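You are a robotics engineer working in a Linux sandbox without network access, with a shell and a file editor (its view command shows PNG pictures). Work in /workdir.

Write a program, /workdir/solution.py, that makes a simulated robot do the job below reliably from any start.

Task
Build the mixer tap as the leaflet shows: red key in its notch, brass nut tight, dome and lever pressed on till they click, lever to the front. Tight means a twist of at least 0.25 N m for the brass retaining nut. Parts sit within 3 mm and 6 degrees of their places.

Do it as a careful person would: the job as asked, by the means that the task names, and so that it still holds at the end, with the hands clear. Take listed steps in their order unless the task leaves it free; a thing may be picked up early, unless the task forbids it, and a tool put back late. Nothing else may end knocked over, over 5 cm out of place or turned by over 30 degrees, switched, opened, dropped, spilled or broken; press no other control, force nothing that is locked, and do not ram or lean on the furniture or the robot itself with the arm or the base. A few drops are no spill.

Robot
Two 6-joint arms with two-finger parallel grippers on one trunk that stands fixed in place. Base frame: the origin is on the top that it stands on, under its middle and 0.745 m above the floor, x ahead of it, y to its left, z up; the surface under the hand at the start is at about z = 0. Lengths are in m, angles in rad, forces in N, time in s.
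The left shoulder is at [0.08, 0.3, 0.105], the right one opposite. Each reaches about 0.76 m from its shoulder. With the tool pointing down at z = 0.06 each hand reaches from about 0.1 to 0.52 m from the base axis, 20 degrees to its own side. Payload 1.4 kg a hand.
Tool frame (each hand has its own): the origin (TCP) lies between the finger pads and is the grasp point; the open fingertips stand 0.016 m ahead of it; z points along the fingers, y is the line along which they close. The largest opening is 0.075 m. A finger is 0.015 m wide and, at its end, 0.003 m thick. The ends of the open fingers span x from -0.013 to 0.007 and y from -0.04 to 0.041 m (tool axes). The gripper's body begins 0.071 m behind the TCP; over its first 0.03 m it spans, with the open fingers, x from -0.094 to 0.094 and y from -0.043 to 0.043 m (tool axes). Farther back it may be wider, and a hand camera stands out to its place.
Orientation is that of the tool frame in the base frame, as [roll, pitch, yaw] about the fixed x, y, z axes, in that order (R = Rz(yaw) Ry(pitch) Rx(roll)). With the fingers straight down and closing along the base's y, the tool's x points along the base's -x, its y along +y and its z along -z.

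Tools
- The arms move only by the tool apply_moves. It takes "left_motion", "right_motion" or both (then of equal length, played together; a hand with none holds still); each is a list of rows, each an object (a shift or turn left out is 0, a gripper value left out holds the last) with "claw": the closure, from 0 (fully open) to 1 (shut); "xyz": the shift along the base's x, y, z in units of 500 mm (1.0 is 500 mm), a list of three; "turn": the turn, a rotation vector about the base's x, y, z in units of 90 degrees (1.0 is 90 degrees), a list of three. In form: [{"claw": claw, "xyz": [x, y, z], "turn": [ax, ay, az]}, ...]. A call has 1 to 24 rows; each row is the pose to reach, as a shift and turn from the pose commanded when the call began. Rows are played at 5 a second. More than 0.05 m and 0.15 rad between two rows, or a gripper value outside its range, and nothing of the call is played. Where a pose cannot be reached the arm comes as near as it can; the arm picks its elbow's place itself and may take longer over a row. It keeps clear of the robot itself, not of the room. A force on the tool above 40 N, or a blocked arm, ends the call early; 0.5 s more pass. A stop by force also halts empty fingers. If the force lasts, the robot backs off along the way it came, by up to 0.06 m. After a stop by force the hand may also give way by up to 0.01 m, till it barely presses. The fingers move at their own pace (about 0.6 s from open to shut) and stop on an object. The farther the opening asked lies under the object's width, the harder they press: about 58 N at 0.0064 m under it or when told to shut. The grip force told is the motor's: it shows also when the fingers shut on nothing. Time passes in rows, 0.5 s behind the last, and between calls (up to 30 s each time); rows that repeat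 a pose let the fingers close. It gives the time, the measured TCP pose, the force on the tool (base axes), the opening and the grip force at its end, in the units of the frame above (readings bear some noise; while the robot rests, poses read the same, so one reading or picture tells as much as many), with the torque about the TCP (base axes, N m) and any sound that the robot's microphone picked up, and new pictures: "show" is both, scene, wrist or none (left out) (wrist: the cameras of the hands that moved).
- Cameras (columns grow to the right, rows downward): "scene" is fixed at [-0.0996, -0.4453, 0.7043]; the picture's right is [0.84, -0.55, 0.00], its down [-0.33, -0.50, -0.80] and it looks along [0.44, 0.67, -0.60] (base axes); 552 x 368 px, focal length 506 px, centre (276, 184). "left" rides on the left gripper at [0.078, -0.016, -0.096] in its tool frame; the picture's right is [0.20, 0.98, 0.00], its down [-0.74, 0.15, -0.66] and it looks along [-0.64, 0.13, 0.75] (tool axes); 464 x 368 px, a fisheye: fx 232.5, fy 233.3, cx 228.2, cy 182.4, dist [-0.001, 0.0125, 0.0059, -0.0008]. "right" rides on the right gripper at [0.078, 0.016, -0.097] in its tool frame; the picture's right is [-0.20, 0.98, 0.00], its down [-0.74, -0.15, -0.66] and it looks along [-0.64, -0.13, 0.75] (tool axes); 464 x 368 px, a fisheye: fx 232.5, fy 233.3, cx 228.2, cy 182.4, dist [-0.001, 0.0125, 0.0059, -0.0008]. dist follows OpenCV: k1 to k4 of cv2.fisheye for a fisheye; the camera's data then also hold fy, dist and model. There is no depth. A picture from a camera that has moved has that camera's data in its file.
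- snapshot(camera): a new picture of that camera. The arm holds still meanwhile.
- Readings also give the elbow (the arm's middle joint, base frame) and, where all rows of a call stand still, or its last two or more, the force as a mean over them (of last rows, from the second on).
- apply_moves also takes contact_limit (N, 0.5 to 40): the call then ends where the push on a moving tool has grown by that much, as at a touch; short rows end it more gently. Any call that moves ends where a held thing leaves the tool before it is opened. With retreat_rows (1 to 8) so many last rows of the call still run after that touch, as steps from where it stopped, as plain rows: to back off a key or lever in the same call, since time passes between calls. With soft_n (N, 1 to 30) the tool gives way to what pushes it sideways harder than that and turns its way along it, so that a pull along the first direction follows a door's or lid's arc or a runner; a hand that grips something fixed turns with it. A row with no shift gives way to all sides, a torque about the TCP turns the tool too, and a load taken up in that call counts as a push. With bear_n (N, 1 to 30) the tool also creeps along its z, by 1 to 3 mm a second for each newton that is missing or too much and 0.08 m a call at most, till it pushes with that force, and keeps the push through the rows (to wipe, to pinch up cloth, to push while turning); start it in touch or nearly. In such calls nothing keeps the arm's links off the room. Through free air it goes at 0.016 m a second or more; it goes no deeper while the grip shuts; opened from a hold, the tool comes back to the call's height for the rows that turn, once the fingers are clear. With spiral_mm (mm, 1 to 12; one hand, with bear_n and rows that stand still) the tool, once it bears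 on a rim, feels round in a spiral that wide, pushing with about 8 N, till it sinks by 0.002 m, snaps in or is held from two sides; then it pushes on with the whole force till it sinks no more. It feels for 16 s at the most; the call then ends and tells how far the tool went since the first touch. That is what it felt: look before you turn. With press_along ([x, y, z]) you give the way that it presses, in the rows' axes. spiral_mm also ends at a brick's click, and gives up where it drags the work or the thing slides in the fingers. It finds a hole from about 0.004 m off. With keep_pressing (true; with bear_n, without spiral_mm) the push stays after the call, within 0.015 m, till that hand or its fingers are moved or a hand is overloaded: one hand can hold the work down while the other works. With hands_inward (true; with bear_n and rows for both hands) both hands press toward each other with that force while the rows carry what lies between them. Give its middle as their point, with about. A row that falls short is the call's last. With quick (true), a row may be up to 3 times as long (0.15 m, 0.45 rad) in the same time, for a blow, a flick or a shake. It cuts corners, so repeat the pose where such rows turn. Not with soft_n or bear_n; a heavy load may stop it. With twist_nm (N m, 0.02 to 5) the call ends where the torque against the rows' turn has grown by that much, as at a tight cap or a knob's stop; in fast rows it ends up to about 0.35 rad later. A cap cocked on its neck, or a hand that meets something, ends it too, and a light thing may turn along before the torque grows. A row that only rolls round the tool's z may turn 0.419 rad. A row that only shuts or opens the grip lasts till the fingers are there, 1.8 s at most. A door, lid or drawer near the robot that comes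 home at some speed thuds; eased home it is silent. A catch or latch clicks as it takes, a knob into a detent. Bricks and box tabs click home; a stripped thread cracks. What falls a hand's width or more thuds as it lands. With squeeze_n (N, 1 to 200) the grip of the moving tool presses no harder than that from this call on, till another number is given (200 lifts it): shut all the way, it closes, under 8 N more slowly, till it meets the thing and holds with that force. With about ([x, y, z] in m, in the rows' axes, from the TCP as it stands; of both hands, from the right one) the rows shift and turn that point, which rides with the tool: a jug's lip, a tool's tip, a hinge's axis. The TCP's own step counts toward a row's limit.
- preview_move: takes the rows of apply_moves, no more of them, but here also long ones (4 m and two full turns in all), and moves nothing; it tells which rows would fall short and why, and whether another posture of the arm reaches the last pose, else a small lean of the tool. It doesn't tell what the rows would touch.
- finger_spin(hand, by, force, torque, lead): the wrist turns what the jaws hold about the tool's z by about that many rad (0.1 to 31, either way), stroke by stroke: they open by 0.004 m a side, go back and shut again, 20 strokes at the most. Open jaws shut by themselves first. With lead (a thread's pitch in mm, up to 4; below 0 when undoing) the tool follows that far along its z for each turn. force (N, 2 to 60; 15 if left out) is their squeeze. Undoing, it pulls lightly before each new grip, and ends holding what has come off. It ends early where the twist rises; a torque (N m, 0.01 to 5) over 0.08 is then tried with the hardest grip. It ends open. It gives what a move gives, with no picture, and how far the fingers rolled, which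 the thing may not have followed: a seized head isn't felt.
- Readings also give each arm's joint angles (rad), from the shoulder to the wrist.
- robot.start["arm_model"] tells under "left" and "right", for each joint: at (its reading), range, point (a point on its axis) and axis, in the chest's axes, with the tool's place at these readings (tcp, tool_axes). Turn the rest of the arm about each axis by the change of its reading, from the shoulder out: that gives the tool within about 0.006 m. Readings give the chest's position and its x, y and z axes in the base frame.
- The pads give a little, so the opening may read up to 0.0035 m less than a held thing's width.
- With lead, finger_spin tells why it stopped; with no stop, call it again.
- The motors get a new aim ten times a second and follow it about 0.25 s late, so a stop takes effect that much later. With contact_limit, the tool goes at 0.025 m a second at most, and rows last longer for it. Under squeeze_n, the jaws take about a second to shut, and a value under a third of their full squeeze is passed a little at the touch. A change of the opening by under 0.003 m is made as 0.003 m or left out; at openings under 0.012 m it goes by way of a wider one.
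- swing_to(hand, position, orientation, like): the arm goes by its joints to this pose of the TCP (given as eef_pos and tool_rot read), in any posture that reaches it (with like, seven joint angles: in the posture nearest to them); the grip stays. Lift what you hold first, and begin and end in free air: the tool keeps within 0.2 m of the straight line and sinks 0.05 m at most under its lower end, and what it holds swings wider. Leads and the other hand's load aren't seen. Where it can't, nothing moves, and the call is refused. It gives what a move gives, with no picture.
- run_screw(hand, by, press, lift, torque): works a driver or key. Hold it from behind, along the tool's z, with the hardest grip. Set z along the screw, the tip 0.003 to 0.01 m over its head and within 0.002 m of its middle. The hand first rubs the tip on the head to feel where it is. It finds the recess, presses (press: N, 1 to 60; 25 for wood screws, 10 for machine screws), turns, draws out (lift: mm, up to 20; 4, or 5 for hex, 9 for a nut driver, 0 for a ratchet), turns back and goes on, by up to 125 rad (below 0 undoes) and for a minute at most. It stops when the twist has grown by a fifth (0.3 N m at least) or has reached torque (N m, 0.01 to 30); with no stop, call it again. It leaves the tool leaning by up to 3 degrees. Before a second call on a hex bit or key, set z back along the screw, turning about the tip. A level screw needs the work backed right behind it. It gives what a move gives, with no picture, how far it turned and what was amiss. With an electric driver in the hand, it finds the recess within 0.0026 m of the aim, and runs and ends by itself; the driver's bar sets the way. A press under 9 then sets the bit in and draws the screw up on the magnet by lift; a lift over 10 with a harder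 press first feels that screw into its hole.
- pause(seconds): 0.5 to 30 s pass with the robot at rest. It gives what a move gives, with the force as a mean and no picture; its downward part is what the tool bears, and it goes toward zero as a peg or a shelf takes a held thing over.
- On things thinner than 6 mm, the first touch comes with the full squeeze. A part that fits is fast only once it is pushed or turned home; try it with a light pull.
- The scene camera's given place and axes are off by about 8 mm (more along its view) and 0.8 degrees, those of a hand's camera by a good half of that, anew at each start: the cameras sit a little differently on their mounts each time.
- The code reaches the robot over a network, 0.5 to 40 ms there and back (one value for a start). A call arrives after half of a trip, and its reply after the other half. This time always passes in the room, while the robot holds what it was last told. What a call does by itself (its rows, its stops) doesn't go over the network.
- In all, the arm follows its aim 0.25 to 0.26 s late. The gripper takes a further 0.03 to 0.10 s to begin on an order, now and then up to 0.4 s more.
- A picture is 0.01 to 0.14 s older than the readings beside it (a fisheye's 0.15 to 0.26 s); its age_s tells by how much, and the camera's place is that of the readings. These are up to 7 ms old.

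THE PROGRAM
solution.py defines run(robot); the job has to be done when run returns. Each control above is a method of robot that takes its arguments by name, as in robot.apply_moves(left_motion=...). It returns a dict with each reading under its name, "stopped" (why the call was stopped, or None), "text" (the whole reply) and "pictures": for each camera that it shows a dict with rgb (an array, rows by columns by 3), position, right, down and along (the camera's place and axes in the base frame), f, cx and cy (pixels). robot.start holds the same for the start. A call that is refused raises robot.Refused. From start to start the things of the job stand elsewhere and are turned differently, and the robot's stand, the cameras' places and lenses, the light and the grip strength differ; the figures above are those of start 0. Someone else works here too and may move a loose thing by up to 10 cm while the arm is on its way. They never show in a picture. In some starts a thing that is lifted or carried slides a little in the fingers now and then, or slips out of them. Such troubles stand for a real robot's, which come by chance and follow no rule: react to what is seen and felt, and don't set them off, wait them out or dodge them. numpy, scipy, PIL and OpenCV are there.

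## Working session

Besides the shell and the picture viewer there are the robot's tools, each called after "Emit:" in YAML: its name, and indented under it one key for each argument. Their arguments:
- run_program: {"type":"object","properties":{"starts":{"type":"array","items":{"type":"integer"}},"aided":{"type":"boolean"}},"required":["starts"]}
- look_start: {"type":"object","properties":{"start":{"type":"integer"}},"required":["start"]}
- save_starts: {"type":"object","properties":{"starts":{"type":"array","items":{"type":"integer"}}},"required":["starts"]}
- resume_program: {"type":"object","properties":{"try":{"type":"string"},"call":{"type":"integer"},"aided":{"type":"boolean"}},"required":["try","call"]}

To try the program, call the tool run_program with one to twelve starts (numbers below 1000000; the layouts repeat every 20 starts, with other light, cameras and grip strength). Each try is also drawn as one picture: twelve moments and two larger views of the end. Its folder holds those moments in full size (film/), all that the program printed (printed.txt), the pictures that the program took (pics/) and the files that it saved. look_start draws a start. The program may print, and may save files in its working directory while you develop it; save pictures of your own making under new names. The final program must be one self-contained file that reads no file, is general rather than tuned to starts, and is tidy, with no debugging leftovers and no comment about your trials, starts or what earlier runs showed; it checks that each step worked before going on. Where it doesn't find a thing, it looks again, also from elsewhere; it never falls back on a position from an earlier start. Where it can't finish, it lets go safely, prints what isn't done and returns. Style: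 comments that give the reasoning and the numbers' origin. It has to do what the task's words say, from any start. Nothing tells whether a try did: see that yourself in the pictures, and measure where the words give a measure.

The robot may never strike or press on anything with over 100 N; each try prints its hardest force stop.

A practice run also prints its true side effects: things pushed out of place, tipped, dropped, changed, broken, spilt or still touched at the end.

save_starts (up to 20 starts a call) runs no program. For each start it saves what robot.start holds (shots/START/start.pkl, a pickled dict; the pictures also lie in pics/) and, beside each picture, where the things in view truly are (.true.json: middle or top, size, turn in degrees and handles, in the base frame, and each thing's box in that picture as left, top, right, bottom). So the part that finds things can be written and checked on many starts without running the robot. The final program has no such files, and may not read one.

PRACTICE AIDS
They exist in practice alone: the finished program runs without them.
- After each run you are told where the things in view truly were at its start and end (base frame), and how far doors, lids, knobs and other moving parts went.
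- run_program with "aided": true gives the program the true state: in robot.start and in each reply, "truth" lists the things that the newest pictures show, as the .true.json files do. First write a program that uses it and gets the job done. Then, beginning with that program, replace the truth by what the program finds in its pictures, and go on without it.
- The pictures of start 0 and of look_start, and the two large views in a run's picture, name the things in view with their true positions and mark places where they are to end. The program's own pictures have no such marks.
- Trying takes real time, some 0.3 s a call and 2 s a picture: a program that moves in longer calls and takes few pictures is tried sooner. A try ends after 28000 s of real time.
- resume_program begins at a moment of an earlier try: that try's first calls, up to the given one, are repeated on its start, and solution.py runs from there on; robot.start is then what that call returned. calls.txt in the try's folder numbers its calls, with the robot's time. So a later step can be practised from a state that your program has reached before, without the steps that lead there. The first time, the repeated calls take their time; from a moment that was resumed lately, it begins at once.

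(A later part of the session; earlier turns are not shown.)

```bash
cd /workdir; cat src/10_math.py src/20_view.py src/30_parts.py
```

```text
import collections
import copy
import functools
import itertools

import cv2
import numpy as np
from scipy.spatial.transform import Rotation

MM = 0.001
DEG = np.pi / 180
UP = np.array([0.0, 0.0, 1.0])


class Setback(Exception):
    """A step did not work out; the text says what was seen or felt."""


# ---------------------------------------------------------------- poses
# A pose is a 4 x 4 matrix. All helpers also take stacks of them.

def pose_of(position=(0, 0, 0), rotation=None):
    position = np.asarray(position, float)
    rotation = np.eye(3) if rotation is None else rotation
    pose = np.zeros(np.broadcast_shapes(position.shape[:-1], rotation.shape[:-2]) + (4, 4))
    pose[..., :3, :3], pose[..., :3, 3], pose[..., 3, 3] = rotation, position, 1
    return pose


def shift(x=0.0, y=0.0, z=0.0):
    return pose_of(np.stack(np.broadcast_arrays(x, y, z), -1))


def turn(axis, angle):
    """The pose that turns about x (0), y (1) or z (2)."""
    i, j = (axis + 1) % 3, (axis + 2) % 3
    pose = np.tile(np.eye(4), np.shape(angle) + (1, 1))
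    pose[..., i, i] = pose[..., j, j] = np.cos(angle)
    pose[..., j, i], pose[..., i, j] = np.sin(angle), -np.sin(angle)
    return pose


def twist(values):
    """The pose for a shift (first three values) and a rotation vector."""
    values = np.asarray(values, float)
    return pose_of(values[:3], cv2.Rodrigues(values[3:].copy())[0])


def inverse(pose):
    return np.linalg.inv(pose)


def carry(pose, points):
    return np.asarray(points, float) @ np.swapaxes(pose[..., :3, :3], -1, -2) + pose[..., None, :3, 3] \
        if np.ndim(points) > 1 else pose[..., :3, :3] @ np.asarray(points, float) + pose[..., :3, 3]


def gap(start, goal):
    """Shift and rotation vector from one pose to another, in base axes."""
    spin = Rotation.from_matrix(goal[:3, :3] @ start[:3, :3].T).as_rotvec()
    return np.r_[goal[:3, 3] - start[:3, 3], spin]


def moved(pose, change):
    """The pose after a change as gap() gives it."""
    return pose_of(pose[:3, 3] + change[:3], twist(change)[:3, :3] @ pose[:3, :3])


def blend(start, goal, steps):
    change = gap(start, goal)
    return np.array([moved(start, change * k / steps) for k in range(1, steps + 1)])


def yaw_of(pose):
    return np.arctan2(pose[1, 0] - pose[0, 1], pose[0, 0] + pose[1, 1])


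def lean_of(pose):
    return np.arccos(np.clip(pose[2, 2], -1, 1))


def wrap(angle):
    return (angle + np.pi) % (2 * np.pi) - np.pi


def unit(vectors):
    return vectors / (np.linalg.norm(vectors, axis=-1, keepdims=True) + 1e-12)


def length(vectors):
    return np.linalg.norm(vectors, axis=-1)


# ---------------------------------------------------------------- arm kinematics
# Link sizes and joint ranges are those of robot.start["arm_model"], with the
# angles counted from the posture "upper arm upright, fingers straight down".

FINGERS_DOWN = turn(1, np.pi)
SHOULDER = np.array([0.02, 0.0, 0.105])
UPPER_ARM = 0.264
FOREARM = np.array([0.245, 0.0, 0.06])
WRIST_DROP = 0.074
WRIST_TO_TCP = np.array([0.044, 0.0, 0.1663])
JOINT_LOW = np.array([-2.58, -1.536, -1.3, -3.107, -1.536, -2.059])     # the elbow is straight at -1.33
JOINT_HIGH = np.array([2.58, 2.059, 1.483, -0.035, 1.536, 2.059])


def links(foot, joints):
    """Poses of the five joints from the shoulder on, and of the tool, at these angles."""
    q = np.moveaxis(np.asarray(joints, float), -1, 0)
    shoulder = shift(*foot) @ turn(2, q[0]) @ shift(*SHOULDER) @ turn(1, q[1])
    elbow = shoulder @ shift(z=UPPER_ARM) @ turn(1, q[2])
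    pitch = elbow @ shift(*FOREARM) @ turn(1, q[3])
    side = pitch @ shift(z=-WRIST_DROP) @ turn(0, q[4])
    roll = side @ turn(2, q[5])
    return shoulder, elbow, pitch, side, roll, roll @ FINGERS_DOWN @ shift(*WRIST_TO_TCP)


def tool_at(foot, joints):
    return links(foot, joints)[-1]


def weight_torques(joints):
    """Roughly what the arm's weight loads each joint with (N m): 7 N each at elbow, wrist and hand."""
    frames = links(np.zeros(3), joints)
    weights = [frames[1][..., :3, 3], frames[2][..., :3, 3], carry(frames[5], (-0.02, 0, -0.11))]
    torques = np.zeros(np.shape(joints))
    for k, axis in enumerate((1, 1, 1, 0, 2)):
        for centre in weights[min(k, 2):]:
            torques[..., k + 1] += 7 * (np.cross(UP, centre - frames[k][..., :3, 3]) * frames[k][..., :3, axis]).sum(-1)
    return torques


def jacobian(joints, point):
    """Shift of a point (from the foot) and turn of the tool for each joint's turn."""
    frames = (np.eye(4),) + links(np.zeros(3), joints)
    axes = np.array([frame[:3, axis] for frame, axis in zip(frames, (2, 1, 1, 1, 0, 2))])
    return np.hstack([np.cross(axes, point - np.array(frames)[:6, :3, 3]), axes]).T


def joints_for(foot, tool):
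    """Joint angles (elbow up) for a tool pose; the elbow is straight where that is too far away."""
    centre = carry(tool, -WRIST_TO_TCP) - foot
    swing = np.arctan2(centre[..., 1], centre[..., 0])
    r = turn(2, -swing) @ tool @ FINGERS_DOWN
    pitch = np.arctan2(r[..., 0, 2], r[..., 2, 2])
    side = -np.arcsin(np.clip(r[..., 1, 2], -1, 1))
    roll = np.arctan2(r[..., 1, 0], r[..., 1, 1])
    out = np.hypot(centre[..., 0], centre[..., 1]) + WRIST_DROP * np.sin(pitch) - SHOULDER[0]
    high = centre[..., 2] + WRIST_DROP * np.cos(pitch) - SHOULDER[2]
    fore = length(FOREARM)
    bend = np.arccos(np.clip((out ** 2 + high ** 2 - UPPER_ARM ** 2 - fore ** 2) / (2 * UPPER_ARM * fore), -1, 1))
    lift = np.arctan2(out, high) - np.arctan2(fore * np.sin(bend), UPPER_ARM + fore * np.cos(bend))
    elbow = bend - np.arctan2(FOREARM[0], FOREARM[2])
    return np.stack([swing, lift, elbow, pitch - lift - elbow, side, roll], -1)


def joint_room(joints, straightest=JOINT_LOW[2]):
    """Least distance of any joint from its end stop; negative where out of reach."""
    return np.minimum(np.minimum(joints - JOINT_LOW, JOINT_HIGH - joints).min(-1), joints[..., 2] - straightest)


def leaning(heading, lean):
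    """Tool orientation whose fingers lean from straight down toward a heading.

    The jaws then close level, and the camera looks from the near side.
    """
    return turn(2, heading) @ turn(1, -np.asarray(lean)) @ FINGERS_DOWN


# ---------------------------------------------------------------- pictures

class View:
    """A picture with the best known pose of its camera (axes: right, down, along)."""

    def __init__(self, picture):
        self.rgb = np.asarray(picture["rgb"])
        self.focal = np.array([picture["f"], picture.get("fy", picture["f"])])
        self.centre = np.array([picture["cx"], picture["cy"]])
        self.bend = np.r_[picture["dist"][::-1], 1] if picture.get("model") == "fisheye" else None
        u, _, v = np.linalg.svd(np.column_stack([picture[k] for k in ("right", "down", "along")]))
        self.pose = pose_of(picture["position"], u @ v)
        self.hand = self.reading = self.opening = self.tool = None

        # Brightness and two colour differences, doubled: brass and bare board
        # often differ in colour alone.
        red, green, blue = np.moveaxis(cv2.GaussianBlur(self.rgb.astype(np.float32), (0, 0), 0.6), -1, 0)
        grey = (red + green + blue) / 3
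        self.tones = np.dstack([grey, red - green, (red + green) / 2 - blue])
        self.in_frame = np.ones(grey.shape, np.uint8)
        if self.bend is not None:
            rows, columns = np.indices(grey.shape)
            self.in_frame[np.hypot(columns - self.centre[0], rows - self.centre[1]) > self.focal[0] * 1.02] = 0
        self.clear = self.in_frame

    @property
    def eye(self):
        return self.pose[:3, 3]

    def project(self, points):
        local = (np.asarray(points, float) - self.eye) @ self.pose[:3, :3]
        if self.bend is None:
            return self.centre + self.focal * local[..., :2] / np.maximum(local[..., 2:], 1e-6)
        across = length(local[..., :2]) + 1e-12
        angle = np.minimum(np.arctan2(across, local[..., 2]), 1.7)
        return self.centre + self.focal * local[..., :2] * (angle * np.polyval(self.bend, angle ** 2) / across)[..., None]

    def own_rays(self, pixels):
        """Unit rays through pixels, in the camera's axes."""
        flat = (np.asarray(pixels, float) - self.centre) / self.focal
        if self.bend is None:
            return unit(np.concatenate([flat, np.ones_like(flat[..., :1])], -1))
        seen = angle = length(flat)[..., None] + 1e-12
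        for _ in range(5):
            angle = seen / np.polyval(self.bend, angle ** 2)
        return np.concatenate([flat * np.sin(angle) / seen, np.cos(angle)], -1)

    def rays(self, pixels):
        return self.own_rays(pixels) @ self.pose[:3, :3].T

    def on_level(self, pixels, height):
        """Where the rays through pixels meet the level plane at this height."""
        rays = self.rays(pixels)
        return self.eye + rays * (height - self.eye[2]) / np.minimum(rays[..., 2:], -1e-3)

    def shows(self, pixels, mask=None):
        return sample(self.clear if mask is None else mask, pixels, cv2.INTER_NEAREST) > 0


def sample(image, pixels, how=cv2.INTER_LINEAR):
    """The image's values at an array of pixels; zero outside it."""
    flat = np.asarray(pixels, np.float32).reshape(-1, 2)
    count = len(flat)
    # cv2.remap wants a map with sides under 32768.
    grid = np.zeros((count // 1024 + 1, 1024, 2), np.float32)
    grid.reshape(-1, 2)[:count] = flat
    values = cv2.remap(image, grid, None, how)
    return values.reshape((-1,) + image.shape[2:])[:count].reshape(np.shape(pixels)[:-1] + image.shape[2:])


# ---------------------------------------------------------------- shapes
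# Every solid gives its contours as seen from an eye (points and directions)
# and tells how far points lie from it.

class Lathe:
    """A solid of revolution about z, from a closed anticlockwise profile.

    The profile's corners are (radius, height) in mm; those with a third
    entry are sharp and show as rings.
    """

    CELL, MARGIN = 0.25, 20

    def __init__(self, profile, pose=None):
        self.pose = np.eye(4) if pose is None else pose
        corners = np.array([corner[:2] for corner in profile], float)
        sharp = [len(corner) > 2 for corner in profile]
        self.rings = corners[sharp] * MM
        sides = np.roll(corners, -1, 0) - corners
        normals = unit(np.column_stack([sides[:, 1], -sides[:, 0]]))
        smooth = unit(normals + np.roll(normals, 1, 0))
        self.walls = []
        for k, side in enumerate(sides):
            following = (k + 1) % len(sides)
            first = normals[k] if sharp[k] else smooth[k]
            last = normals[k] if sharp[following] else smooth[following]
            if max(first[0], last[0]) > 0.05:
                part = np.linspace(0, 1, int(length(side) / 1.5) + 2)[:, None]
                self.walls.append(((corners[k] + part * side) * MM, unit(first + part * (last - first))))
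        self.low = corners[:, 1].min() - self.MARGIN
        cells = np.round((corners - [0, self.low]) / self.CELL).astype(np.int32)
        section = np.zeros(cells.max(0)[::-1] + int(self.MARGIN / self.CELL), np.uint8)
        cv2.fillPoly(section, [cells], 1)
        self.field = (cv2.distanceTransform(1 - section, cv2.DIST_L2, 5)
                      - cv2.distanceTransform(section, cv2.DIST_L2, 5)) * self.CELL * MM

    def contours(self, eye, spacing):
        points, directions = [np.zeros((0, 3))], [np.zeros((0, 3))]
        for radius, height in self.rings:
            angle = np.linspace(0, 2 * np.pi, max(8, int(2 * np.pi * radius / spacing)), endpoint=False)
            points.append(np.column_stack([radius * np.cos(angle), radius * np.sin(angle), np.full_like(angle, height)]))
            directions.append(np.column_stack([-np.sin(angle), np.cos(angle), 0 * angle]))
        away, bearing = np.hypot(eye[0], eye[1]) + 1e-9, np.arctan2(eye[1], eye[0])
        for places, normals in self.walls:
            # The outline is where the surface's normal is square to the line
            # of sight. Solve for the angle on a fine profile, then thin it out.
            fine = np.linspace(0, len(places) - 1, 12 * len(places))
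            r, h, nr, nh = (np.interp(fine, np.arange(len(places)), v) for v in (*places.T, *normals.T))
            cosine = (nr * r + nh * (h - eye[2])) / (np.maximum(nr, 1e-6) * away)
            r, h, nr, nh, cosine = (v[np.abs(cosine) <= 1] for v in (r, h, nr, nh, cosine))
            for hand in (-1, 1) if len(r) > 1 else ():
                angle = bearing + hand * np.arccos(cosine)
                point = np.column_stack([r * np.cos(angle), r * np.sin(angle), h])
                normal = np.column_stack([nr * np.cos(angle), nr * np.sin(angle), nh])
                direction = unit(np.cross(normal, point - eye))
                run = np.r_[0, np.cumsum(np.abs((np.diff(point, axis=0) * direction[1:]).sum(1)))]
                keep = np.unique(np.searchsorted(run, np.arange(spacing / 2, run[-1], spacing)))
                points.append(point[keep])
                directions.append(direction[keep])
        return np.vstack(points), np.vstack(directions)

    def distance(self, points):
        cells = np.stack([np.hypot(points[..., 0], points[..., 1]) / MM, points[..., 2] / MM - self.low], -1) / self.CELL
        within = np.clip(cells, 0, np.array(self.field.shape[::-1]) - 1)
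        return sample(self.field, within, cv2.INTER_NEAREST) + length(cells - within) * self.CELL * MM


class Block:
    """A box between two corners (mm); its edges stop short of rounded corners."""

    def __init__(self, low, high, pose=None, rounded=0.0):
        self.pose = np.eye(4) if pose is None else pose
        self.low, self.high, self.rounded = np.array(low) * MM, np.array(high) * MM, rounded * MM

    def contours(self, eye, spacing):
        points, directions = [], []
        for axis in range(2 if self.rounded else 3):
            first, last = self.low[axis] + self.rounded, self.high[axis] - self.rounded
            count = max(1, int(round((last - first) / spacing)))
            for sides in itertools.product((self.low, self.high), repeat=2):
                edge = np.empty((count, 3))
                edge[:, axis] = first + (np.arange(count) + 0.5) * (last - first) / count
                for side, other in zip(sides, ((axis + 1) % 3, (axis + 2) % 3)):
                    edge[:, other] = side[other]
                points.append(edge)
                directions.append(np.tile(np.eye(3)[axis], (count, 1)))
        return np.vstack(points), np.vstack(directions)

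    def distance(self, points):
        beyond = np.maximum(self.low - points, points - self.high)
        return length(np.maximum(beyond, 0)) + np.minimum(beyond.max(-1), 0)


def rod(start, end, radius):
    """A round bar between two points (mm) whose ends do not show."""
    start, end = np.array(start, float), np.array(end, float)
    along = unit(end - start)
    size = length(end - start)
    axes = np.column_stack([[1, 0, 0], np.cross(along, [1, 0, 0]), along])
    bar = Lathe([(0, 0), (radius, 0, 1), (radius, size, 1), (0, size)], pose_of(start * MM, axes))
    bar.rings = []
    return bar


def placed(shape, pose):
    """The same solids, moved to a pose."""
    solids = [copy.copy(solid) for solid in shape]
    for solid in solids:
        solid.pose = pose @ solid.pose
    return solids


def distance_to(shape, points):
    """How far points (in the shape's axes) lie from its solids; negative inside."""
    return np.min([solid.distance(carry(inverse(solid.pose), points)) for solid in shape], 0)


def seen_contours(shape, eye, spacing, hiding=()):
    """The contours of a list of solids that an eye can see, in the shape's axes.

    hiding lists other shapes, with their poses in these axes.
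    """
    points, directions = [], []
    for solid in shape:
        own, along = solid.contours(carry(inverse(solid.pose), eye), spacing)
        points.append(carry(solid.pose, own))
        directions.append(along @ solid.pose[:3, :3].T)
    points, directions = np.vstack(points), np.vstack(directions)
    # Step toward the eye: finely near by, where the walls are thin.
    steps = np.r_[np.arange(1, 60, 1.2), np.arange(60, 200, 4)] * MM
    sight = points[:, None] + unit(eye - points)[:, None] * np.minimum(steps, length(eye - points)[:, None])[..., None]
    hidden = distance_to(shape, sight).min(1) < -0.6 * MM
    for other, pose in hiding:
        hidden |= distance_to(other, carry(inverse(pose), sight)).min(1) < -0.6 * MM
    return points[~hidden], directions[~hidden]


# ---------------------------------------------------------------- fitting contours to edges

STEP_PX = 0.5


def across_contours(view, points, directions, place, mask=None):
    """The contour points that the view shows, their pixels, and the normals there."""
    pixels = view.project(place(points))
    along = view.project(place(points + directions * 1e-4)) - pixels
    keep = view.shows(pixels, mask) & (length(along) > 0.005)
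    return points[keep], pixels[keep], unit(along[keep])[:, ::-1] * [1, -1]


def edge_peaks(view, pixels, normals, reach, mask=None):
    """Edges across a contour: their offsets (px) and their strengths (0 to 1)."""
    offsets = np.arange(-reach - 1.5, reach + 1.51, STEP_PX)
    line = pixels[:, None] + normals[:, None] * offsets[:, None]
    along = np.column_stack([-normals[:, 1], normals[:, 0]])[:, None]
    strips = np.array([sample(view.tones, line + k * along) for k in (-2, -1, 0, 1, 2)])
    tones = strips.mean(0)
    across = length(tones[:, 2:] - tones[:, :-2])
    # An edge that runs the contour's way changes across it, not along it.
    lengthwise = length(strips[3:].mean(0) - strips[:2].mean(0))[:, 1:-1] / 3
    slope = np.maximum(across - 0.7 * lengthwise, 0) / (tones[:, 1:-1, 0] + 25)
    before, here, after = slope[:, :-2], slope[:, 1:-1], slope[:, 2:]
    peak = (here > before) & (here >= after) & view.shows(line[:, 2:-2], mask)
    fine = np.clip(0.5 * (before - after) / np.minimum(before - 2 * here + after, -1e-9), -0.5, 0.5)
    # Grain gives slopes of about 0.01, so 0.035 counts as half an edge.
    return offsets[2:-2] + fine * STEP_PX, peak * here ** 2 / (here ** 2 + 0.035 ** 2)


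def match_edges(offsets, strengths, slopes, centre, spread, rng, tolerance=0.6):
    """The parameters that lay contour points on edges, and how well each then lies.

    A point moves by slopes @ x pixels. The parameters are scaled so that their
    prior is a unit normal about centre; they are searched within spread of 0.
    """
    order = np.argsort(-strengths, 1)[:, :max(4, offsets.shape[1] // 7)]
    grid = np.arange(offsets.min() - 2, offsets.max() + 2, STEP_PX)
    offsets, strengths = np.take_along_axis(offsets, order, 1), np.take_along_axis(strengths, order, 1)
    rows = np.arange(len(slopes))
    x, scatter = np.zeros(len(centre)), np.eye(len(centre)) * spread ** 2
    widest = np.percentile(length(slopes), 75) * spread
    # Random search, narrowing as the edges are blurred less.
    for blur in np.geomspace(max(widest / 3, 0.8), 0.8, 6) if widest > 0.8 else ():
        table = (strengths[:, None] * np.exp(-0.5 * ((grid[:, None] - offsets[:, None]) / blur) ** 2)).max(2)
        trials = np.vstack([x, rng.multivariate_normal(x, scatter, 250 * len(x))])
        cells = np.clip(np.rint((trials @ slopes.T - grid[0]) / STEP_PX), 0, len(grid) - 1).astype(int)
        score = table[rows, cells].sum(1) - ((trials - centre) ** 2).sum(1)
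        best = trials[np.argsort(-score)[:10 * len(x)]]
        x, scatter = best[0], np.atleast_2d(np.cov(best.T)) * 1.5 + np.eye(len(x)) * 1e-4
    # Then least squares on the nearest edges. Neighbouring points share their
    # errors, so each counts as if it were good to only 1.5 px.
    for blur in np.geomspace(1.0, tolerance, 8):
        support = strengths * np.exp(-0.5 * ((offsets - (slopes @ x)[:, None]) / blur) ** 2)
        nearest = support.argmax(1)
        weighted = slopes.T * support[rows, nearest] / 1.5 ** 2
        x = np.linalg.solve(weighted @ slopes + np.eye(len(x)), weighted @ offsets[rows, nearest] + centre)
    return x, support[rows, nearest]


def fit_contours(views, contours, place, size, start=None, rounds=3, spread=1.0, whole_frame=False):
    """Fit size parameters (each with a unit normal prior) to the edges in views.

    contours(view, x) gives the points and directions to be matched, and
    place(view, x, points) puts such points into the base frame. Returns the
    parameters and the support (0 to 1) of each point, view by view.
    """
    rng = np.random.default_rng(0)
    x = np.zeros(size) if start is None else np.array(start, float)
    for _ in range(rounds):
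        seen = []
        for view in views:
            points, pixels, normals = across_contours(view, *contours(view, x), lambda p: place(view, x, p),
                                                      view.in_frame if whole_frame else None)
            slopes = np.column_stack([((view.project(place(view, x + 1e-3 * e, points)) - pixels) * normals).sum(1)
                                      for e in np.eye(size)]) / 1e-3
            seen.append((pixels, normals, slopes))
        slopes = np.vstack([entry[2] for entry in seen])
        if len(slopes) < 10:
            return x, [np.zeros(0) for _ in views]
        reach = np.ceil(np.clip(2.5 * spread * np.percentile(length(slopes), 90), 3, 40))
        peaks = [edge_peaks(view, pixels, normals, reach, view.in_frame if whole_frame else None)
                 for view, (pixels, normals, _) in zip(views, seen)]
        step, support = match_edges(*(np.vstack(part) for part in zip(*peaks)), slopes, -x, spread, rng)
        x = x + step
        spread *= 0.3
    return x, np.split(support, np.cumsum([len(entry[0]) for entry in seen])[:-1])


def fit_shape(views, shape, guess, doubt, hiding=(), rider=None, pivot=np.eye(4), spacing_px=2.5):
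    """The pose of a shape near a guess, and the share of its contours that show.

    doubt gives how far off the guess may be: three shifts and three turns of
    the pivot (a pose in the shape's axes), zero for what is known. If the
    shape rides on something, rider(view) gives that thing's pose and the
    guess is relative to it.
    """
    basis = np.diag(doubt)[:, np.flatnonzero(doubt)]
    before, after = guess @ pivot, inverse(pivot)

    def pose_in(view, x):
        return (np.eye(4) if rider is None else rider(view)) @ before @ twist(basis @ x) @ after

    def contours(view, x):
        back = inverse(pose_in(view, x))
        eye = carry(back, view.eye)
        return seen_contours(shape, eye, spacing_px * length(eye) / view.focal[0],
                             [(other, back @ pose) for other, pose in hiding])

    x, support = fit_contours(views, contours, lambda view, x, points: carry(pose_in(view, x), points),
                              basis.shape[1])
    support = np.concatenate(support)
    return before @ twist(basis @ x) @ after, support.sum() / max(len(support), 30)


# ---------------------------------------------------------------- the parts
# Sizes in mm, measured in close pictures. A part's origin is the middle of its
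# underside and its front (tube, key, blade) points along -y. The tap's origin
# is the middle of the brass body's upper rim, its notch toward -y.

BOARD_Z = 9 * MM
RIM_Z = 144 * MM
SLAB = [Block((-125, -130.3, -133), (125, 39.7, -105), rounded=12)]
BODY = [Lathe([(0, -105), (28.4, -105, 1), (28.4, -102), (26.5, -100), (26.5, -77, 1), (20.8, -77, 1), (20.8, -15, 1),
               (20.7, -0.4, 1), (18, -0.4, 1), (18, -35, 1), (0, -35)])]


class Part:
    """A loose part: its shape, where the pads take it and how it goes onto the tap.

    width       across the place where the pads take it
    tip         height of the fingertips on it
    entry       height of its underside over the rim where it first can meet the tap
    snug        the same where it is past every edge that it could hang on
    seat        the same where it is home
    push        the most force (N) that it is pressed with
    bulk        balls (x, y, z, radius) that cover it
    limb        the solids that stick out of it and that the fingers must miss
    crown       opening and height at which fingertips can press on it from above
    stances     its poses on level ground, the usual one first
    """

    def __init__(self, name, core, width, tip, entry, snug, seat, push, bulk, limb=(), crown=None, stances=(shift(),)):
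        self.name, self.core, self.limb, self.shape = name, core, list(limb), core + list(limb)
        self.push, self.stances = push, np.array(stances)
        self.width, self.tip, self.entry, self.snug, self.seat = np.array([width, tip, entry, snug, seat]) * MM
        self.gape = self.width + 19 * MM        # opening of the jaws on their way to it
        self.bulk = np.array(bulk) * MM
        self.crown = None if crown is None else np.array(crown) * MM
        self.keyed = len(self.shape) > 1


SPOUT = Part("spout", [Lathe([(21.45, 0, 1), (25.6, 0, 1), (25.6, 59.5, 1), (21.45, 59.5, 1)])],
             width=51, tip=14, entry=0, snug=-10, seat=-74.5, push=10,
             bulk=[(0, 0, 18, 29), (0, 0, 40, 29), (0, -178, 58, 13), (0, -172, 79, 13)]
             + [(0, -y, 16 + 0.42 * y, 12) for y in range(40, 160, 16)],
             limb=[rod((0, -27, 29), (0, -155, 82), 9), rod((0, -178, 80), (0, -178, 52), 9)],
             # Its tube tips it over onto the outlet, unless it stands on its rests.
             stances=[shift(0, 16 * MM, 7 * MM) @ turn(0, 16 * DEG), shift()])
# Taken by the flats of its stem, so that the jaws themselves set the key's direction.
CARTRIDGE = Part("cartridge", [Block((-4, -4.9, 49), (4, 4.9, 66.4)), Block((-2.8, -20.5, 22.3), (2.8, -17, 32.8)),
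                               Lathe([(0, 0), (17.1, 0, 1), (17.6, 10.4, 1), (17.6, 34, 1), (11.3, 34, 1), (11.3, 49.2, 1), (0, 49.2)])],
                 width=9, tip=52, entry=0, snug=-8, seat=-35, push=26, bulk=[(0, 0, 17, 23), (0, 0, 50, 17)])
NUT = Part("nut", [Lathe([(21.3, 0, 1), (23.7, 0, 1), (23.7, 13.2, 1), (11.8, 13.2, 1), (11.8, 10.2, 1), (21.3, 10.2)])],
           width=48, tip=2.5, entry=22, snug=-0.5, seat=-10, push=6,
           bulk=[(x, y, 8, 13) for x in (-10, 10) for y in (-10, 10)])
DOME = Part("dome", [Lathe([(24.8, 0, 1), (27.6, 0, 1), (27.6, 15), (27.2, 18.5), (25.7, 22), (22.4, 25), (18, 26.8),
                            (12.5, 27.9, 1), (12.5, 19.7, 1), (24.8, 17)])],
            width=55, tip=3, entry=14, snug=-5, seat=-15, push=25, crown=(32, 26.5),
            bulk=[(x, y, 15, 17) for x in (-10, 10) for y in (-10, 10)])
# Chrome walls mirror the board and hardly show; the two dots and the blade's flat top do.
BLADE = shift(0, -20 * MM, 21.6 * MM) @ turn(0, -0.073)
LEVER = Part("lever", [Lathe([(0, 0), (20.3, 0, 1), (20.3, 18), (19.5, 23), (14, 24.9), (7, 25.7), (0, 26)])]
             + [Lathe([(0, 25), (2.45, 25), (2.45, 26, 1), (0, 26)], shift(x * MM)) for x in (-5.15, 5.15)],
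             width=40, tip=4, entry=32, snug=24, seat=18, push=25, crown=(12, 26),
             bulk=[(0, 0, 16, 21)] + [(0, -y, 20 + 0.075 * y, 11) for y in range(30, 100, 13)],
             limb=[Block((-7.3, -80.3, -2.3), (7.3, 4.2, 2.3), BLADE), Block((-8.5, -81.5, -0.5), (8.5, 6, 0.5), BLADE)])
PARTS = [SPOUT, CARTRIDGE, NUT, DOME, LEVER]

# The kit board (origin: the middle of its top, x ahead) with its rests, and the
# leaflet that leans back just behind it.
BOARD = [Block((-155, -420, -9), (155, 420, 0))]
MAT = [Block((-115, -135, 0), (75, 135, 2))]
RESTS = [Lathe([(0, 0), (19.5, 0, 1), (19.5, 15, 1), (0, 15)], shift(60 * MM, 250 * MM)),
         Block((-76, 230, 0), (-64, 270, 55)), Block((-96, -230, 0), (-84, -190, 20))]
LEAFLET = [Block((0, -600, -50), (300, 600, 340), shift(162 * MM) @ turn(1, 25 * DEG))]
# The table, the camera's pole and the arms' own feet. Table and board count as 4 mm
# lower than they are, for fingertips may come that much nearer to them than to other things.
ROOM = [Block((-500, -900, -100), (900, 900, -4)), Block((-100, -50, 0), (50, 50, 700))] \
    + [Lathe([(0, 0), (70, 0), (70, 150), (0, 150)], shift(0.06, y)) for y in (-0.3, 0.3)]
KIT = placed(BOARD, shift(z=-4 * MM)) + RESTS + LEAFLET
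```

```bash
cd /workdir; cat src/40_calib.py src/50_rig.py src/60_survey.py
```

```text
# ---------------------------------------------------------------- the hands' true places
# The motors' readings are off by about a degree a joint and the cameras sit
# up to a centimetre from their given places. Both are measured from pictures.

# Edges of one finger as its camera sees them (mm, tool axes, y from the pad
# outward), each with the number of points to match.
FINGER_EDGES = [((-12, 0, 4.6), (-43.5, 0, -40.5), 24), ((-12, 0, 4.6), (-4.9, 0, 12.4), 2),
                ((-4.9, 0, 12.4), (8.3, 0.3, 16), 2), ((8.3, 0.3, 16), (7.8, 6.2, -14.8), 10),
                ((7.8, 6.2, -14.8), (8.8, 17.9, -45.5), 20), ((5.6, 0, 9.5), (11.4, 0, -50.5), 14)]
# The finger's end and its root as convex pieces, and the rail it runs on.
FINGER_PIECES = [[(8, 0, 16), (-5, 0, 12.5), (-12, 0, 4.6), (-26, 0, -15), (8, 6.2, -15), (8, 0, -15)],
                 [(-26, 0, -15), (8, 6.2, -15), (8, 0, -15), (-64, 0, -70), (13, 0, -72), (13, 30, -72), (9, 26, -60)]]
RAIL = list(itertools.product((-70, 20), (-62, 62), (-66, -140)))


def both_fingers(points, opening):
    return np.vstack([points + [0, opening / 2, 0], points * [1, -1, 1] - [0, opening / 2, 0]])


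def pairs_between(corners, count):
    """Points on all lines between the corners (mm) of a convex piece."""
    part = np.linspace(0, 1, count)[:, None]
    return np.vstack([a + part * (b - a) for a, b in itertools.combinations(np.array(corners) * MM, 2)])


class Hand:
    """What is known of one arm: where its tool and camera truly are for a reading."""

    def __init__(self, side, start):
        self.side = side
        first_axis = np.array(start["arm_model"][side]["point"][0]) + start["chest position"]
        self.foot = np.array([first_axis[0], first_axis[1], start["chest position"][2] - SHOULDER[2]])
        self.mount = inverse(self.reading(start)) @ View(start["pictures"][side]).pose
        self.offsets, self.give, self.base = np.zeros(6), np.zeros(6), np.eye(4)
        self.effort = np.zeros(6)       # joint torques with which it presses on something

    def reading(self, reply):
        rotation = Rotation.from_euler("xyz", reply[self.side + "_tool_rot"]).as_matrix()
        return pose_of(reply[self.side + "_eef_pos"], rotation)

    def joint_error(self, joints):
        """True minus read angles: fixed offsets, and flex under the arm's weight and effort."""
        return self.offsets + self.give * (weight_torques(joints) - self.effort)

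    def true_links(self, joints):
        return [self.base @ frame for frame in links(self.foot, joints + self.joint_error(joints))]

    def true_tool(self, reading):
        return self.true_links(joints_for(self.foot, reading))[-1]

    def joints_to_reach(self, tool):
        """The joint readings at which the tool truly has this pose."""
        joints = joints_for(self.foot, inverse(self.base) @ tool)
        return joints - self.joint_error(joints - self.offsets)

    def place(self, view):
        """Give a picture of this hand's camera its pose, and mask the fingers in it."""
        view.tool = self.true_tool(view.reading)
        view.pose = view.tool @ self.mount
        pieces = [pairs_between(RAIL, 12)]
        for piece in FINGER_PIECES:
            pieces += np.split(both_fingers(pairs_between(piece, 6), view.opening), 2)
        covered = np.zeros_like(view.in_frame)
        for piece in pieces:
            outline = cv2.convexHull(np.rint(view.project(carry(view.tool, piece))).astype(np.int32))
            cv2.fillConvexPoly(covered, outline, 1)
        view.clear = view.in_frame * (1 - cv2.dilate(covered, np.ones((5, 5), np.uint8)))

    def find_mount(self, views):
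        """Shift the camera on its mount till the fingers' edges lie where the views show them."""
        points, directions = [], []
        for first, last, count in FINGER_EDGES:
            first, last = np.array(first) * MM, np.array(last) * MM
            points.append(first + (np.arange(count)[:, None] + 0.5) / count * (last - first))
            directions.append(np.tile(unit(last - first), (count, 1)))
        points, directions = np.vstack(points), np.vstack(directions)
        for view in views:
            self.place(view)
        doubt = 6 * MM
        x, support = fit_contours(
            views, lambda view, x: (both_fingers(points, view.opening), both_fingers(directions, 0)),
            lambda view, x, places: carry(view.tool, places - x * doubt), 3, whole_frame=True)
        self.mount = shift(*x * doubt) @ self.mount
        for view in views:
            self.place(view)
        return np.concatenate(support).mean()


def features_of(view):
    """Rays (camera axes) and descriptors of the picture's distinctive spots."""
    grey = (255 * (view.tones[..., 0] / 255) ** 0.6).astype(np.uint8)
    grey = cv2.createCLAHE(2.0, (6, 6)).apply(grey)
    mask = cv2.erode(view.clear, np.ones((9, 9), np.uint8))
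    spots, descriptors = cv2.SIFT_create(700, contrastThreshold=0.012).detectAndCompute(grey, mask)
    if len(spots) < 2:
        return np.zeros((2, 3)), np.zeros((2, 128))
    # OpenCV's SIFT works on a doubled picture and reports 0.25 px too much.
    return view.own_rays(np.array([spot.pt for spot in spots]) - 0.25), unit(np.sqrt(descriptors))


def matched_rays(views):
    """Rows of (view, other view, ray, other ray) that seem to show the same spot."""
    features = [features_of(view) for view in views]
    rows = [np.zeros((0, 8))]
    for i, j in itertools.combinations(range(len(views)), 2):
        likeness = features[i][1] @ features[j][1].T
        best = likeness.argmax(1)
        second, first = np.sqrt(2.0001 - 2 * np.partition(likeness, -2, 1)[:, -2:].T)
        own = np.flatnonzero((likeness.argmax(0)[best] == np.arange(len(best))) & (first < 0.78 * second))
        a, b = features[i][0][own], features[j][0][best[own]]
        base = views[j].eye - views[i].eye
        skew = (np.cross(unit(base), a @ views[i].pose[:3, :3].T) * (b @ views[j].pose[:3, :3].T)).sum(1)
        keep = np.flatnonzero(np.abs(skew) < 0.15)
        if len(keep) >= 8 and length(base) > 0.02:
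            keep = keep[np.argsort(first[own][keep])[:80]]
            rows.append(np.column_stack([np.tile([i, j], (len(keep), 1)), a[keep], b[keep]]))
    return np.vstack(rows)


# What is sought of an arm, as (usual value, scatter), measured on this robot:
# the six joints' offsets, their give (rad per N m), the camera's turn on its
# mount, and the shift and tilt of the arm's foot.
UNKNOWNS = np.vstack([np.array([(0, 0.7), (0, 0.8), (1.3, 0.8), (-0.7, 2.4), (0, 1.5), (0, 2)]) * DEG,
                      [(0, 0), (0.0003, 0.0007), (0.0005, 0.002), (0.002, 0.007), (0.02, 0.008), (0.007, 0.02)],
                      np.array([(0, 0.35)] * 3) * DEG, np.array([(4.5, 12), (0, 4), (-1, 4)]) * MM,
                      np.array([(0, 0.3), (-1.2, 0.5), (0, 0)]) * DEG])
# In usual working postures the fingertips lie only some millimetres from their reading.
USUAL = joints_for(np.zeros(3), shift([0.24, 0.34, 0.3, 0.3], [0, 0, -0.15, 0.15], [0.04, 0.11, 0.08, 0.08]) @ FINGERS_DOWN)
TIP_DOUBT = np.array([4, 5, 3]) * MM
PLAY = 0.1 * DEG


def calibrate(hands, views):
    """Fit the arms' errors so that the rays to the same spot meet in all views.

    A camera turns about the fingertips, which find_mount has pinned, and each
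    view has the play of the joints to itself. Returns the number of matches
    that then agree within a pixel.
    """
    spots = matched_rays(views)
    first, second = spots[:, :2].T.astype(int)
    mounts = [hand.mount for hand in hands]
    joints = np.array([joints_for(view.hand.foot, view.reading) for view in views])
    shared = len(hands) * len(UNKNOWNS)

    def cameras(x):
        poses = np.zeros((len(views), 4, 4))
        played = joints + x[shared:].reshape(-1, 6) * PLAY
        for hand, mount, scaled in zip(hands, mounts, x[:shared].reshape(len(hands), -1)):
            hand.offsets, hand.give, swivel, stand = np.split(UNKNOWNS[:, 0] + scaled * UNKNOWNS[:, 1], [6, 12, 15])
            hand.mount = twist(np.r_[0, 0, 0, swivel]) @ mount
            hand.base = shift(*hand.foot) @ twist(stand) @ shift(*-hand.foot)
            own = np.array([view.hand is hand for view in views])
            poses[own] = hand.true_links(played[own])[-1] @ hand.mount
        return poses

    def misses(x):
        """By how many pixels the rays miss each other, then how far the fingertips are off."""
        poses = cameras(x)
        a = np.einsum("nij,nj->ni", poses[first, :3, :3], spots[:, 2:5])
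        b = np.einsum("nij,nj->ni", poses[second, :3, :3], spots[:, 5:8])
        base = unit(poses[second, :3, 3] - poses[first, :3, 3])
        across_a, across_b = np.cross(base, a), np.cross(base, b)
        skew = (across_a * b).sum(1) / np.sqrt((across_a ** 2 + across_b ** 2).sum(1))
        tips = [(hand.true_links(USUAL)[-1] - tool_at(hand.foot, USUAL))[:, :3, 3] / TIP_DOUBT for hand in hands]
        return np.r_[skew * views[0].focal[0], np.ravel(tips)]

    x = np.zeros(shared + 6 * len(views))
    # Gauss-Newton steps that heed a match less and less beyond a narrowing tolerance (px).
    for tolerance in (12, 8, 5, 3, 2, 1.4, 1, 0.6, 0.6):
        miss, step = misses(x), np.zeros(len(x))
        slopes = np.column_stack([misses(x + 1e-4 * e) - miss for e in np.eye(len(x))]) / 1e-4
        for _ in range(6):
            weights = np.ones(len(miss))
            weights[:len(spots)] = 1 / (tolerance ** 2 + (miss + slopes @ step)[:len(spots)] ** 2)
            weighted = slopes.T * weights
            step = -np.linalg.solve(weighted @ slopes + np.eye(len(x)), weighted @ miss + x)
        x = x + step
    agreeing = int((np.abs(misses(x)[:len(spots)]) < 1).sum())
    for view, pose in zip(views, cameras(x)):
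        view.hand.place(view)
        view.pose, view.tool = pose, pose @ inverse(view.hand.mount)
    return agreeing


# ---------------------------------------------------------------- keeping clear

# Balls (x, y, z, radius in mm, tool axes) that cover one finger (y from its pad
# outward), and the gripper's body with its motor, the camera and its stalk.
FINGER_BALLS = np.array([(3, 2, 11, 5), (-4, 2, 8, 5), (3, 3, 1, 5), (-5, 3, 0, 5), (-12, 3, -3, 5), (1, 4, -12, 8),
                         (-17, 3, -14, 7), (0, 8, -29, 11), (-24, 6, -29, 11), (-1, 12, -52, 17), (-36, 10, -52, 19)]) * MM
HAND_BALLS = np.array([(x, y, -93, 27) for x in (-68, -37, -6) for y in (-32, 0, 32)]
                      + [(-44, 0, -130, 45), (-44, 0, -170, 48), (25, 0, -118, 20), (55, 0, -112, 20),
                         (85, 16, -104, 24), (85, -16, -104, 24)]) * MM
LINK_RADIUS = 0.05


def hand_balls(opening):
    fingers = np.column_stack([both_fingers(FINGER_BALLS[:, :3], opening), np.tile(FINGER_BALLS[:, 3], 2)])
    return np.vstack([fingers, HAND_BALLS])


def arm_balls(hand, joints, opening, load=None):
    """Centres (base frame) and radii of balls that cover an arm and its load."""
    _, elbow, wrist, _, _, tool = hand.true_links(joints)
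    own = hand_balls(opening) if load is None else np.vstack([hand_balls(opening), load])
    part = np.linspace(0, 1, 5)[:, None]
    forearm = elbow[..., None, :3, 3] * (1 - part) + wrist[..., None, :3, 3] * part
    return (np.concatenate([carry(tool, own[:, :3]), forearm], -2), np.r_[own[:, 3], np.full(len(part), LINK_RADIUS)])


def clearance(things, centres, radii):
    """The least distance between balls and things, given as (shape, pose)."""
    least = np.full(centres.shape[:-2], np.inf)
    for shape, pose in things:
        least = np.minimum(least, (distance_to(shape, carry(inverse(pose), centres)) - radii).min(-1))
    return least


# ---------------------------------------------------------------- moving

OPEN = 0.075
JOINT_MARGIN = 0.07     # the command runs ahead of the sagging arm by about this much
STRETCHED = -0.95       # with a straighter elbow than this, the joints' friction is read as 40 N along the arm
STIFFNESS = np.array([80.0, 80, 80, 10, 10, 10])    # N m per rad that a joint lags, felt on a fixed thing


class Rig:
    """The robot, moved and read in true poses."""

    def __init__(self, robot):
        self.robot, self.reply = robot, robot.start
        self.hands = [Hand(side, robot.start) for side in ("left", "right")]
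        self.rng = np.random.default_rng(0)
        self.lead = np.zeros(6)     # how far the command has run ahead of the joints since they last were free
        self.clicked = False

    def move(self, hand, rows, **options):
        """Play rows. False if they fell short or met the resistance that was sought; any other stop is a setback."""
        try:
            self.reply = self.robot.apply_moves(**{hand.side + "_motion": rows}, **options)
        except self.robot.Refused as refusal:
            raise Setback("a move was refused: %s" % refusal)
        self.clicked |= any(sound in str(self.reply.get("heard")) for sound in ("snap", "click"))
        stop = self.reply["stopped"]
        if not stop and "out of reach" not in self.reply["text"]:
            return True
        sought = stop and ("torque" in stop or "blocked" in stop and hand.effort.any())
        self.lead, hand.effort = np.zeros(6), np.zeros(6)
        if stop and not sought:
            raise Setback(stop.split(";")[0])
        return False

    def other(self, hand):
        return self.hands[hand is self.hands[0]]

    def tool(self, hand):
        return hand.true_tool(hand.reading(self.reply))

    def joints(self, hand):
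        return joints_for(hand.foot, hand.reading(self.reply))

    def opening(self, hand):
        return self.reply[hand.side + "_gripper_width"]

    def force(self, hand):
        return np.array(self.reply[hand.side + "_contact_force"])

    def torque(self, hand):
        return np.array(self.reply[hand.side + "_moment"])

    def view_of(self, hand, reply):
        view = View(reply["pictures"][hand.side])
        view.hand, view.reading, view.opening = hand, hand.reading(reply), reply[hand.side + "_gripper_width"]
        hand.place(view)
        return view

    def look(self, hand):
        """A picture, after rows that stand still: it is a quarter second older than its reading."""
        self.move(hand, [{}] * 2, show="wrist")
        return self.view_of(hand, self.reply)

    def jaws(self, hand, opening, squeeze=200):
        self.move(hand, [{"claw": float(np.clip(1 - opening / OPEN, 0, 1))}] * 2, squeeze_n=squeeze)
        return self.opening(hand)

    def play(self, hand, path, **options):
        """Run through joint angles, one set a row.

        Rows count from the last command, and these are reckoned from the last
        reading: so whatever the arm lags behind its command is made up for.
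        """
        poses = tool_at(hand.foot, np.asarray(path))
        origin = hand.reading(self.reply)
        for first in range(0, len(poses), 24):
            batch = poses[first:first + 24]
            changes = [gap(origin, pose) for pose in batch]
            rows = [{"xyz": list(change[:3] / 0.5), "turn": list(change[3:] / (90 * DEG))} for change in changes]
            if not self.move(hand, rows, **options):
                return False
            origin = batch[-1]
        self.lead = self.lead + path[-1] - self.joints(hand)
        return True

    def follow(self, hand, tools, **options):
        """Run through tool poses, one a row."""
        path = hand.joints_to_reach(tools)
        if joint_room(path).min() < 0:
            raise Setback("the %s arm cannot reach along that way" % hand.side)
        return self.play(hand, path, **options)

    def glide(self, hand, goal, step=0.025):
        """Take the tool straight to a goal."""
        change = gap(self.tool(hand), goal)
        self.follow(hand, blend(self.tool(hand), goal, int(max(length(change[:3]) / step, length(change[3:]) / 0.12)) + 1))

    def settle(self, hand, goal, within=0.7 * MM):
        """Glide to a goal in free air and correct till friction has let the tool get there."""
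        for share in (1, 1, 0.7, 0.7, 0.7):
            change = gap(self.tool(hand), goal)
            if length(change[:3] * [1, 1, 0.5]) < within and length(change[3:]) < 0.6 * DEG:
                break
            self.glide(hand, moved(self.tool(hand), change * share))
        self.lead = np.zeros(6)

    def bear(self, hand, goal, point, force=(0, 0, 0), torque=(0, 0, 0)):
        """Step toward a goal while bearing on a point with a force and a torque.

        A command that merely lies beyond the work would tip the soft wrist and
        wedge the part. So each joint is led by just what its share of the load bends it.
        """
        joints = self.joints(hand)
        effort = jacobian(joints, point - hand.foot).T @ np.r_[force, torque]
        more, hand.effort = (effort - hand.effort) / STIFFNESS, effort
        aim = np.clip(hand.joints_to_reach(goal) + more + self.lead, JOINT_LOW + 0.04, JOINT_HIGH - 0.04) - self.lead
        return self.play(hand, self.sweep(hand, joints, aim))

    def ease(self, hand):
        """Take the command back to where the arm is, so that it bears on nothing."""
        joints, hand.effort = self.joints(hand), np.zeros(6)
        self.play(hand, self.sweep(hand, joints, joints - self.lead))
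        self.lead = np.zeros(6)

    def sweep(self, hand, start, goal):
        """Joint angles from start to goal, in steps that are short enough for rows."""
        tools = tool_at(hand.foot, np.linspace(start, goal, 13))
        steps = np.array([gap(a, b) for a, b in zip(tools, tools[1:])])
        count = int(12 * max(length(steps[:, :3]).max() / 0.035, length(steps[:, 3:]).max() / 0.12)) + 1
        return np.linspace(start, goal, count + 1)[1:]

    def room(self, hand, joints, things, opening=None, load=None):
        """Clearance of an arm from things and from the other arm."""
        centres, radii = arm_balls(hand, joints, self.opening(hand) if opening is None else opening, load)
        idle = self.other(hand)
        others, sizes = (part[2 * len(FINGER_BALLS) - 1::2] for part in arm_balls(idle, self.joints(idle), OPEN))
        # The robot itself refuses to bring its arms within some centimetres.
        apart = (length(centres[..., ::3, None, :] - others) - sizes - radii[::3, None]).min((-1, -2)) - 0.05
        return np.minimum(clearance(things, centres, radii), apart)

    def way_to(self, hand, goal, things, load):
        """Joint angles from where the arm is to a goal, between which it keeps clear of things."""
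        start = self.joints(hand)
        ends = self.room(hand, np.array([start, goal]), things, load=load)
        for spread in np.linspace(0, 1, 500):
            # Stops on the way are the ends, or what lies between, with shoulder and forearm raised.
            parts = np.sort(self.rng.uniform(-0.3, 1.3, self.rng.integers(1, 4) if spread else 0)).clip(0, 1)
            stops = start + parts[:, None] * (goal - start) + self.rng.normal(size=(len(parts), 6)) * 0.3 * spread * self.rng.random()
            stops += self.rng.uniform(0.1, 0.35 + 1.2 * spread, (len(parts), 1)) \
                * self.rng.uniform([0, -0.7, -0.9, 0, 0, 0], [0, -0.1, 0, 0.6, 0, 0], (len(parts), 6))
            stops[:, 2] = np.maximum(stops[:, 2], STRETCHED + 0.1)
            stops = [start, *np.clip(stops, JOINT_LOW + 0.12, JOINT_HIGH - 0.12), goal]
            path = np.vstack([np.linspace(a, b, 16) for a, b in zip(stops, stops[1:])])
            tcp = tool_at(hand.foot, path)[:, :3, 3]
            # Keep 25 mm off (15 if that is hard), or as much as the nearer end of the way allows.
            wanted = np.minimum(ends[0] + 0.3 * length(tcp - tcp[0]), ends[1] + 0.3 * length(tcp - tcp[-1]))
            wanted = np.minimum(wanted, 0.025 - 0.01 * spread) - 0.002 - 0.004 * spread
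            if (self.room(hand, path, things, load=load) >= wanted).all():
                return stops
        raise Setback("the %s arm finds no clear way" % hand.side)

    def travel(self, hand, goal, things, load=None):
        """Take the arm to joint angles, round whatever is in the way."""
        if joint_room(goal) < 0:
            raise Setback("the %s arm cannot reach that pose" % hand.side)
        for _ in range(3):
            way = self.way_to(hand, goal, things, load)
            self.play(hand, np.vstack([self.sweep(hand, a, b) for a, b in zip(way, way[1:])]))
            if np.abs(self.joints(hand) - goal).max() < 0.12:
                return
        raise Setback("the %s arm does not get where it is sent" % hand.side)


# ---------------------------------------------------------------- looking round

# Postures of the left arm that keep the hand above 0.19 m, over the tallest
# part, and together show the whole board from several sides. The first is also
# where an idle arm waits, well off to its own side.
SURVEY = np.array([[0.69, -0.04, -0.13, -0.14, -0.28, -1.7], [-0.87, 0.08, -0.21, -0.18, 0.29, 0.61],
                   [-0.32, 0.21, -0.18, -0.6, -1.19, 1.28], [-0.11, 0.56, -0.73, -0.3, -0.95, 1.67],
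                   [0.0, -0.1, -0.95, -0.13, -1.08, 1.29], [0.34, -0.16, -0.23, -0.22, 0.26, 1.66]])
MIRROR = np.array([-1, 1, 1, 1, -1, -1])
# While it is not known what stands where, the hands keep out of this layer.
UNKNOWN = [([Block((-500, -900, -100), (900, 900, 150))], np.eye(4))]
CLEAR_SIGHT = unit(np.array([-0.3, 0, 0.95]))       # tool axes; from the camera past the fingertips


def postures(hand):
    return SURVEY * (MIRROR if hand.side == "right" else 1)


def rise(rig, hand, lift, step=0.015):
    """Take the TCP straight up. As far as the arm needs it, the fingers tip outward and the hand draws in."""
    start = rig.tool(hand)
    out = unit((start[:3, 3] - hand.foot) * [1, 1, 0])
    dodges = np.array([np.r_[-back * out, np.cross(out, UP) * tip] for back in np.linspace(0, step, 6) for tip in np.linspace(0, 0.12, 9)])
    straightest = min(STRETCHED, rig.joints(hand)[2] - JOINT_MARGIN)
    path, dodged = [], np.zeros(6)
    for height in np.linspace(0, lift, int(lift / step) + 2)[1:]:
        joints = hand.joints_to_reach(np.array([moved(start, dodged + dodge + np.r_[height * UP, 0, 0, 0]) for dodge in dodges]))
        best = np.argmax(np.minimum(joint_room(joints, straightest), JOINT_MARGIN))
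        if joint_room(joints[best]) > -0.05:
            dodged = dodged + dodges[best]
            path.append(joints[best])
    if path:
        rig.play(hand, path)


def retire(rig, hand, things):
    """Take an empty hand up and out of the way."""
    if np.abs(rig.joints(hand) - postures(hand)[0]).max() > 0.15:
        if rig.tool(hand)[2, 3] < 0.2:
            rise(rig, hand, 0.2 - rig.tool(hand)[2, 3])
        rig.travel(hand, postures(hand)[0], things)


def survey(rig, hands, things):
    """Pictures of the whole board from the cameras of these empty hands."""
    views = []
    for hand in hands:
        retire(rig, hand, things)
    for hand in hands:
        rig.jaws(hand, OPEN)
        for joints in np.roll(postures(hand), -1, 0):
            if rig.room(hand, joints, things) > 0.01:
                rig.travel(hand, joints, things)
                views.append(rig.look(hand))
    return views


def look_from_elsewhere(rig, hands, point, views, things):
    """A near picture of a point, from a side from which these views do not show it; None if no hand can take one."""
    known = np.array([unit(view.eye - point) for view in views
                      if view.shows(view.project(point)) and length(view.eye - point) < 0.4] + [-UP])
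    best = (-np.inf, None, None)
    for hand in hands:
        joints = rig.rng.uniform((-1.5, -0.4, STRETCHED + 0.1, -1.4, -1.2, -1.8), (1.5, 1.1, 0.5, -0.13, 1.2, 1.8), (30000, 6))
        tools = hand.true_links(joints)[-1]
        away = (tools @ hand.mount)[:, :3, 3] - point
        aimed = np.flatnonzero(((tools[:, :3, :3] @ CLEAR_SIGHT * unit(away)).sum(1) < -0.95) & (length(away) < 0.4))
        # A turn of 30 degrees from every known side is worth going 0.1 m farther off.
        worth = np.arccos((unit(away[aimed]) @ known.T).max(1)) - 5 * length(away[aimed])
        if len(aimed):
            worth[rig.room(hand, joints[aimed], things) < 0.02] = -np.inf
            if worth.max() > best[0]:
                best = (worth.max(), hand, joints[aimed[worth.argmax()]])
    _, hand, joints = best
    if hand is not None:
        rig.travel(hand, joints, things)
        view = rig.look(hand)
        retire(rig, hand, things)
        return view
```

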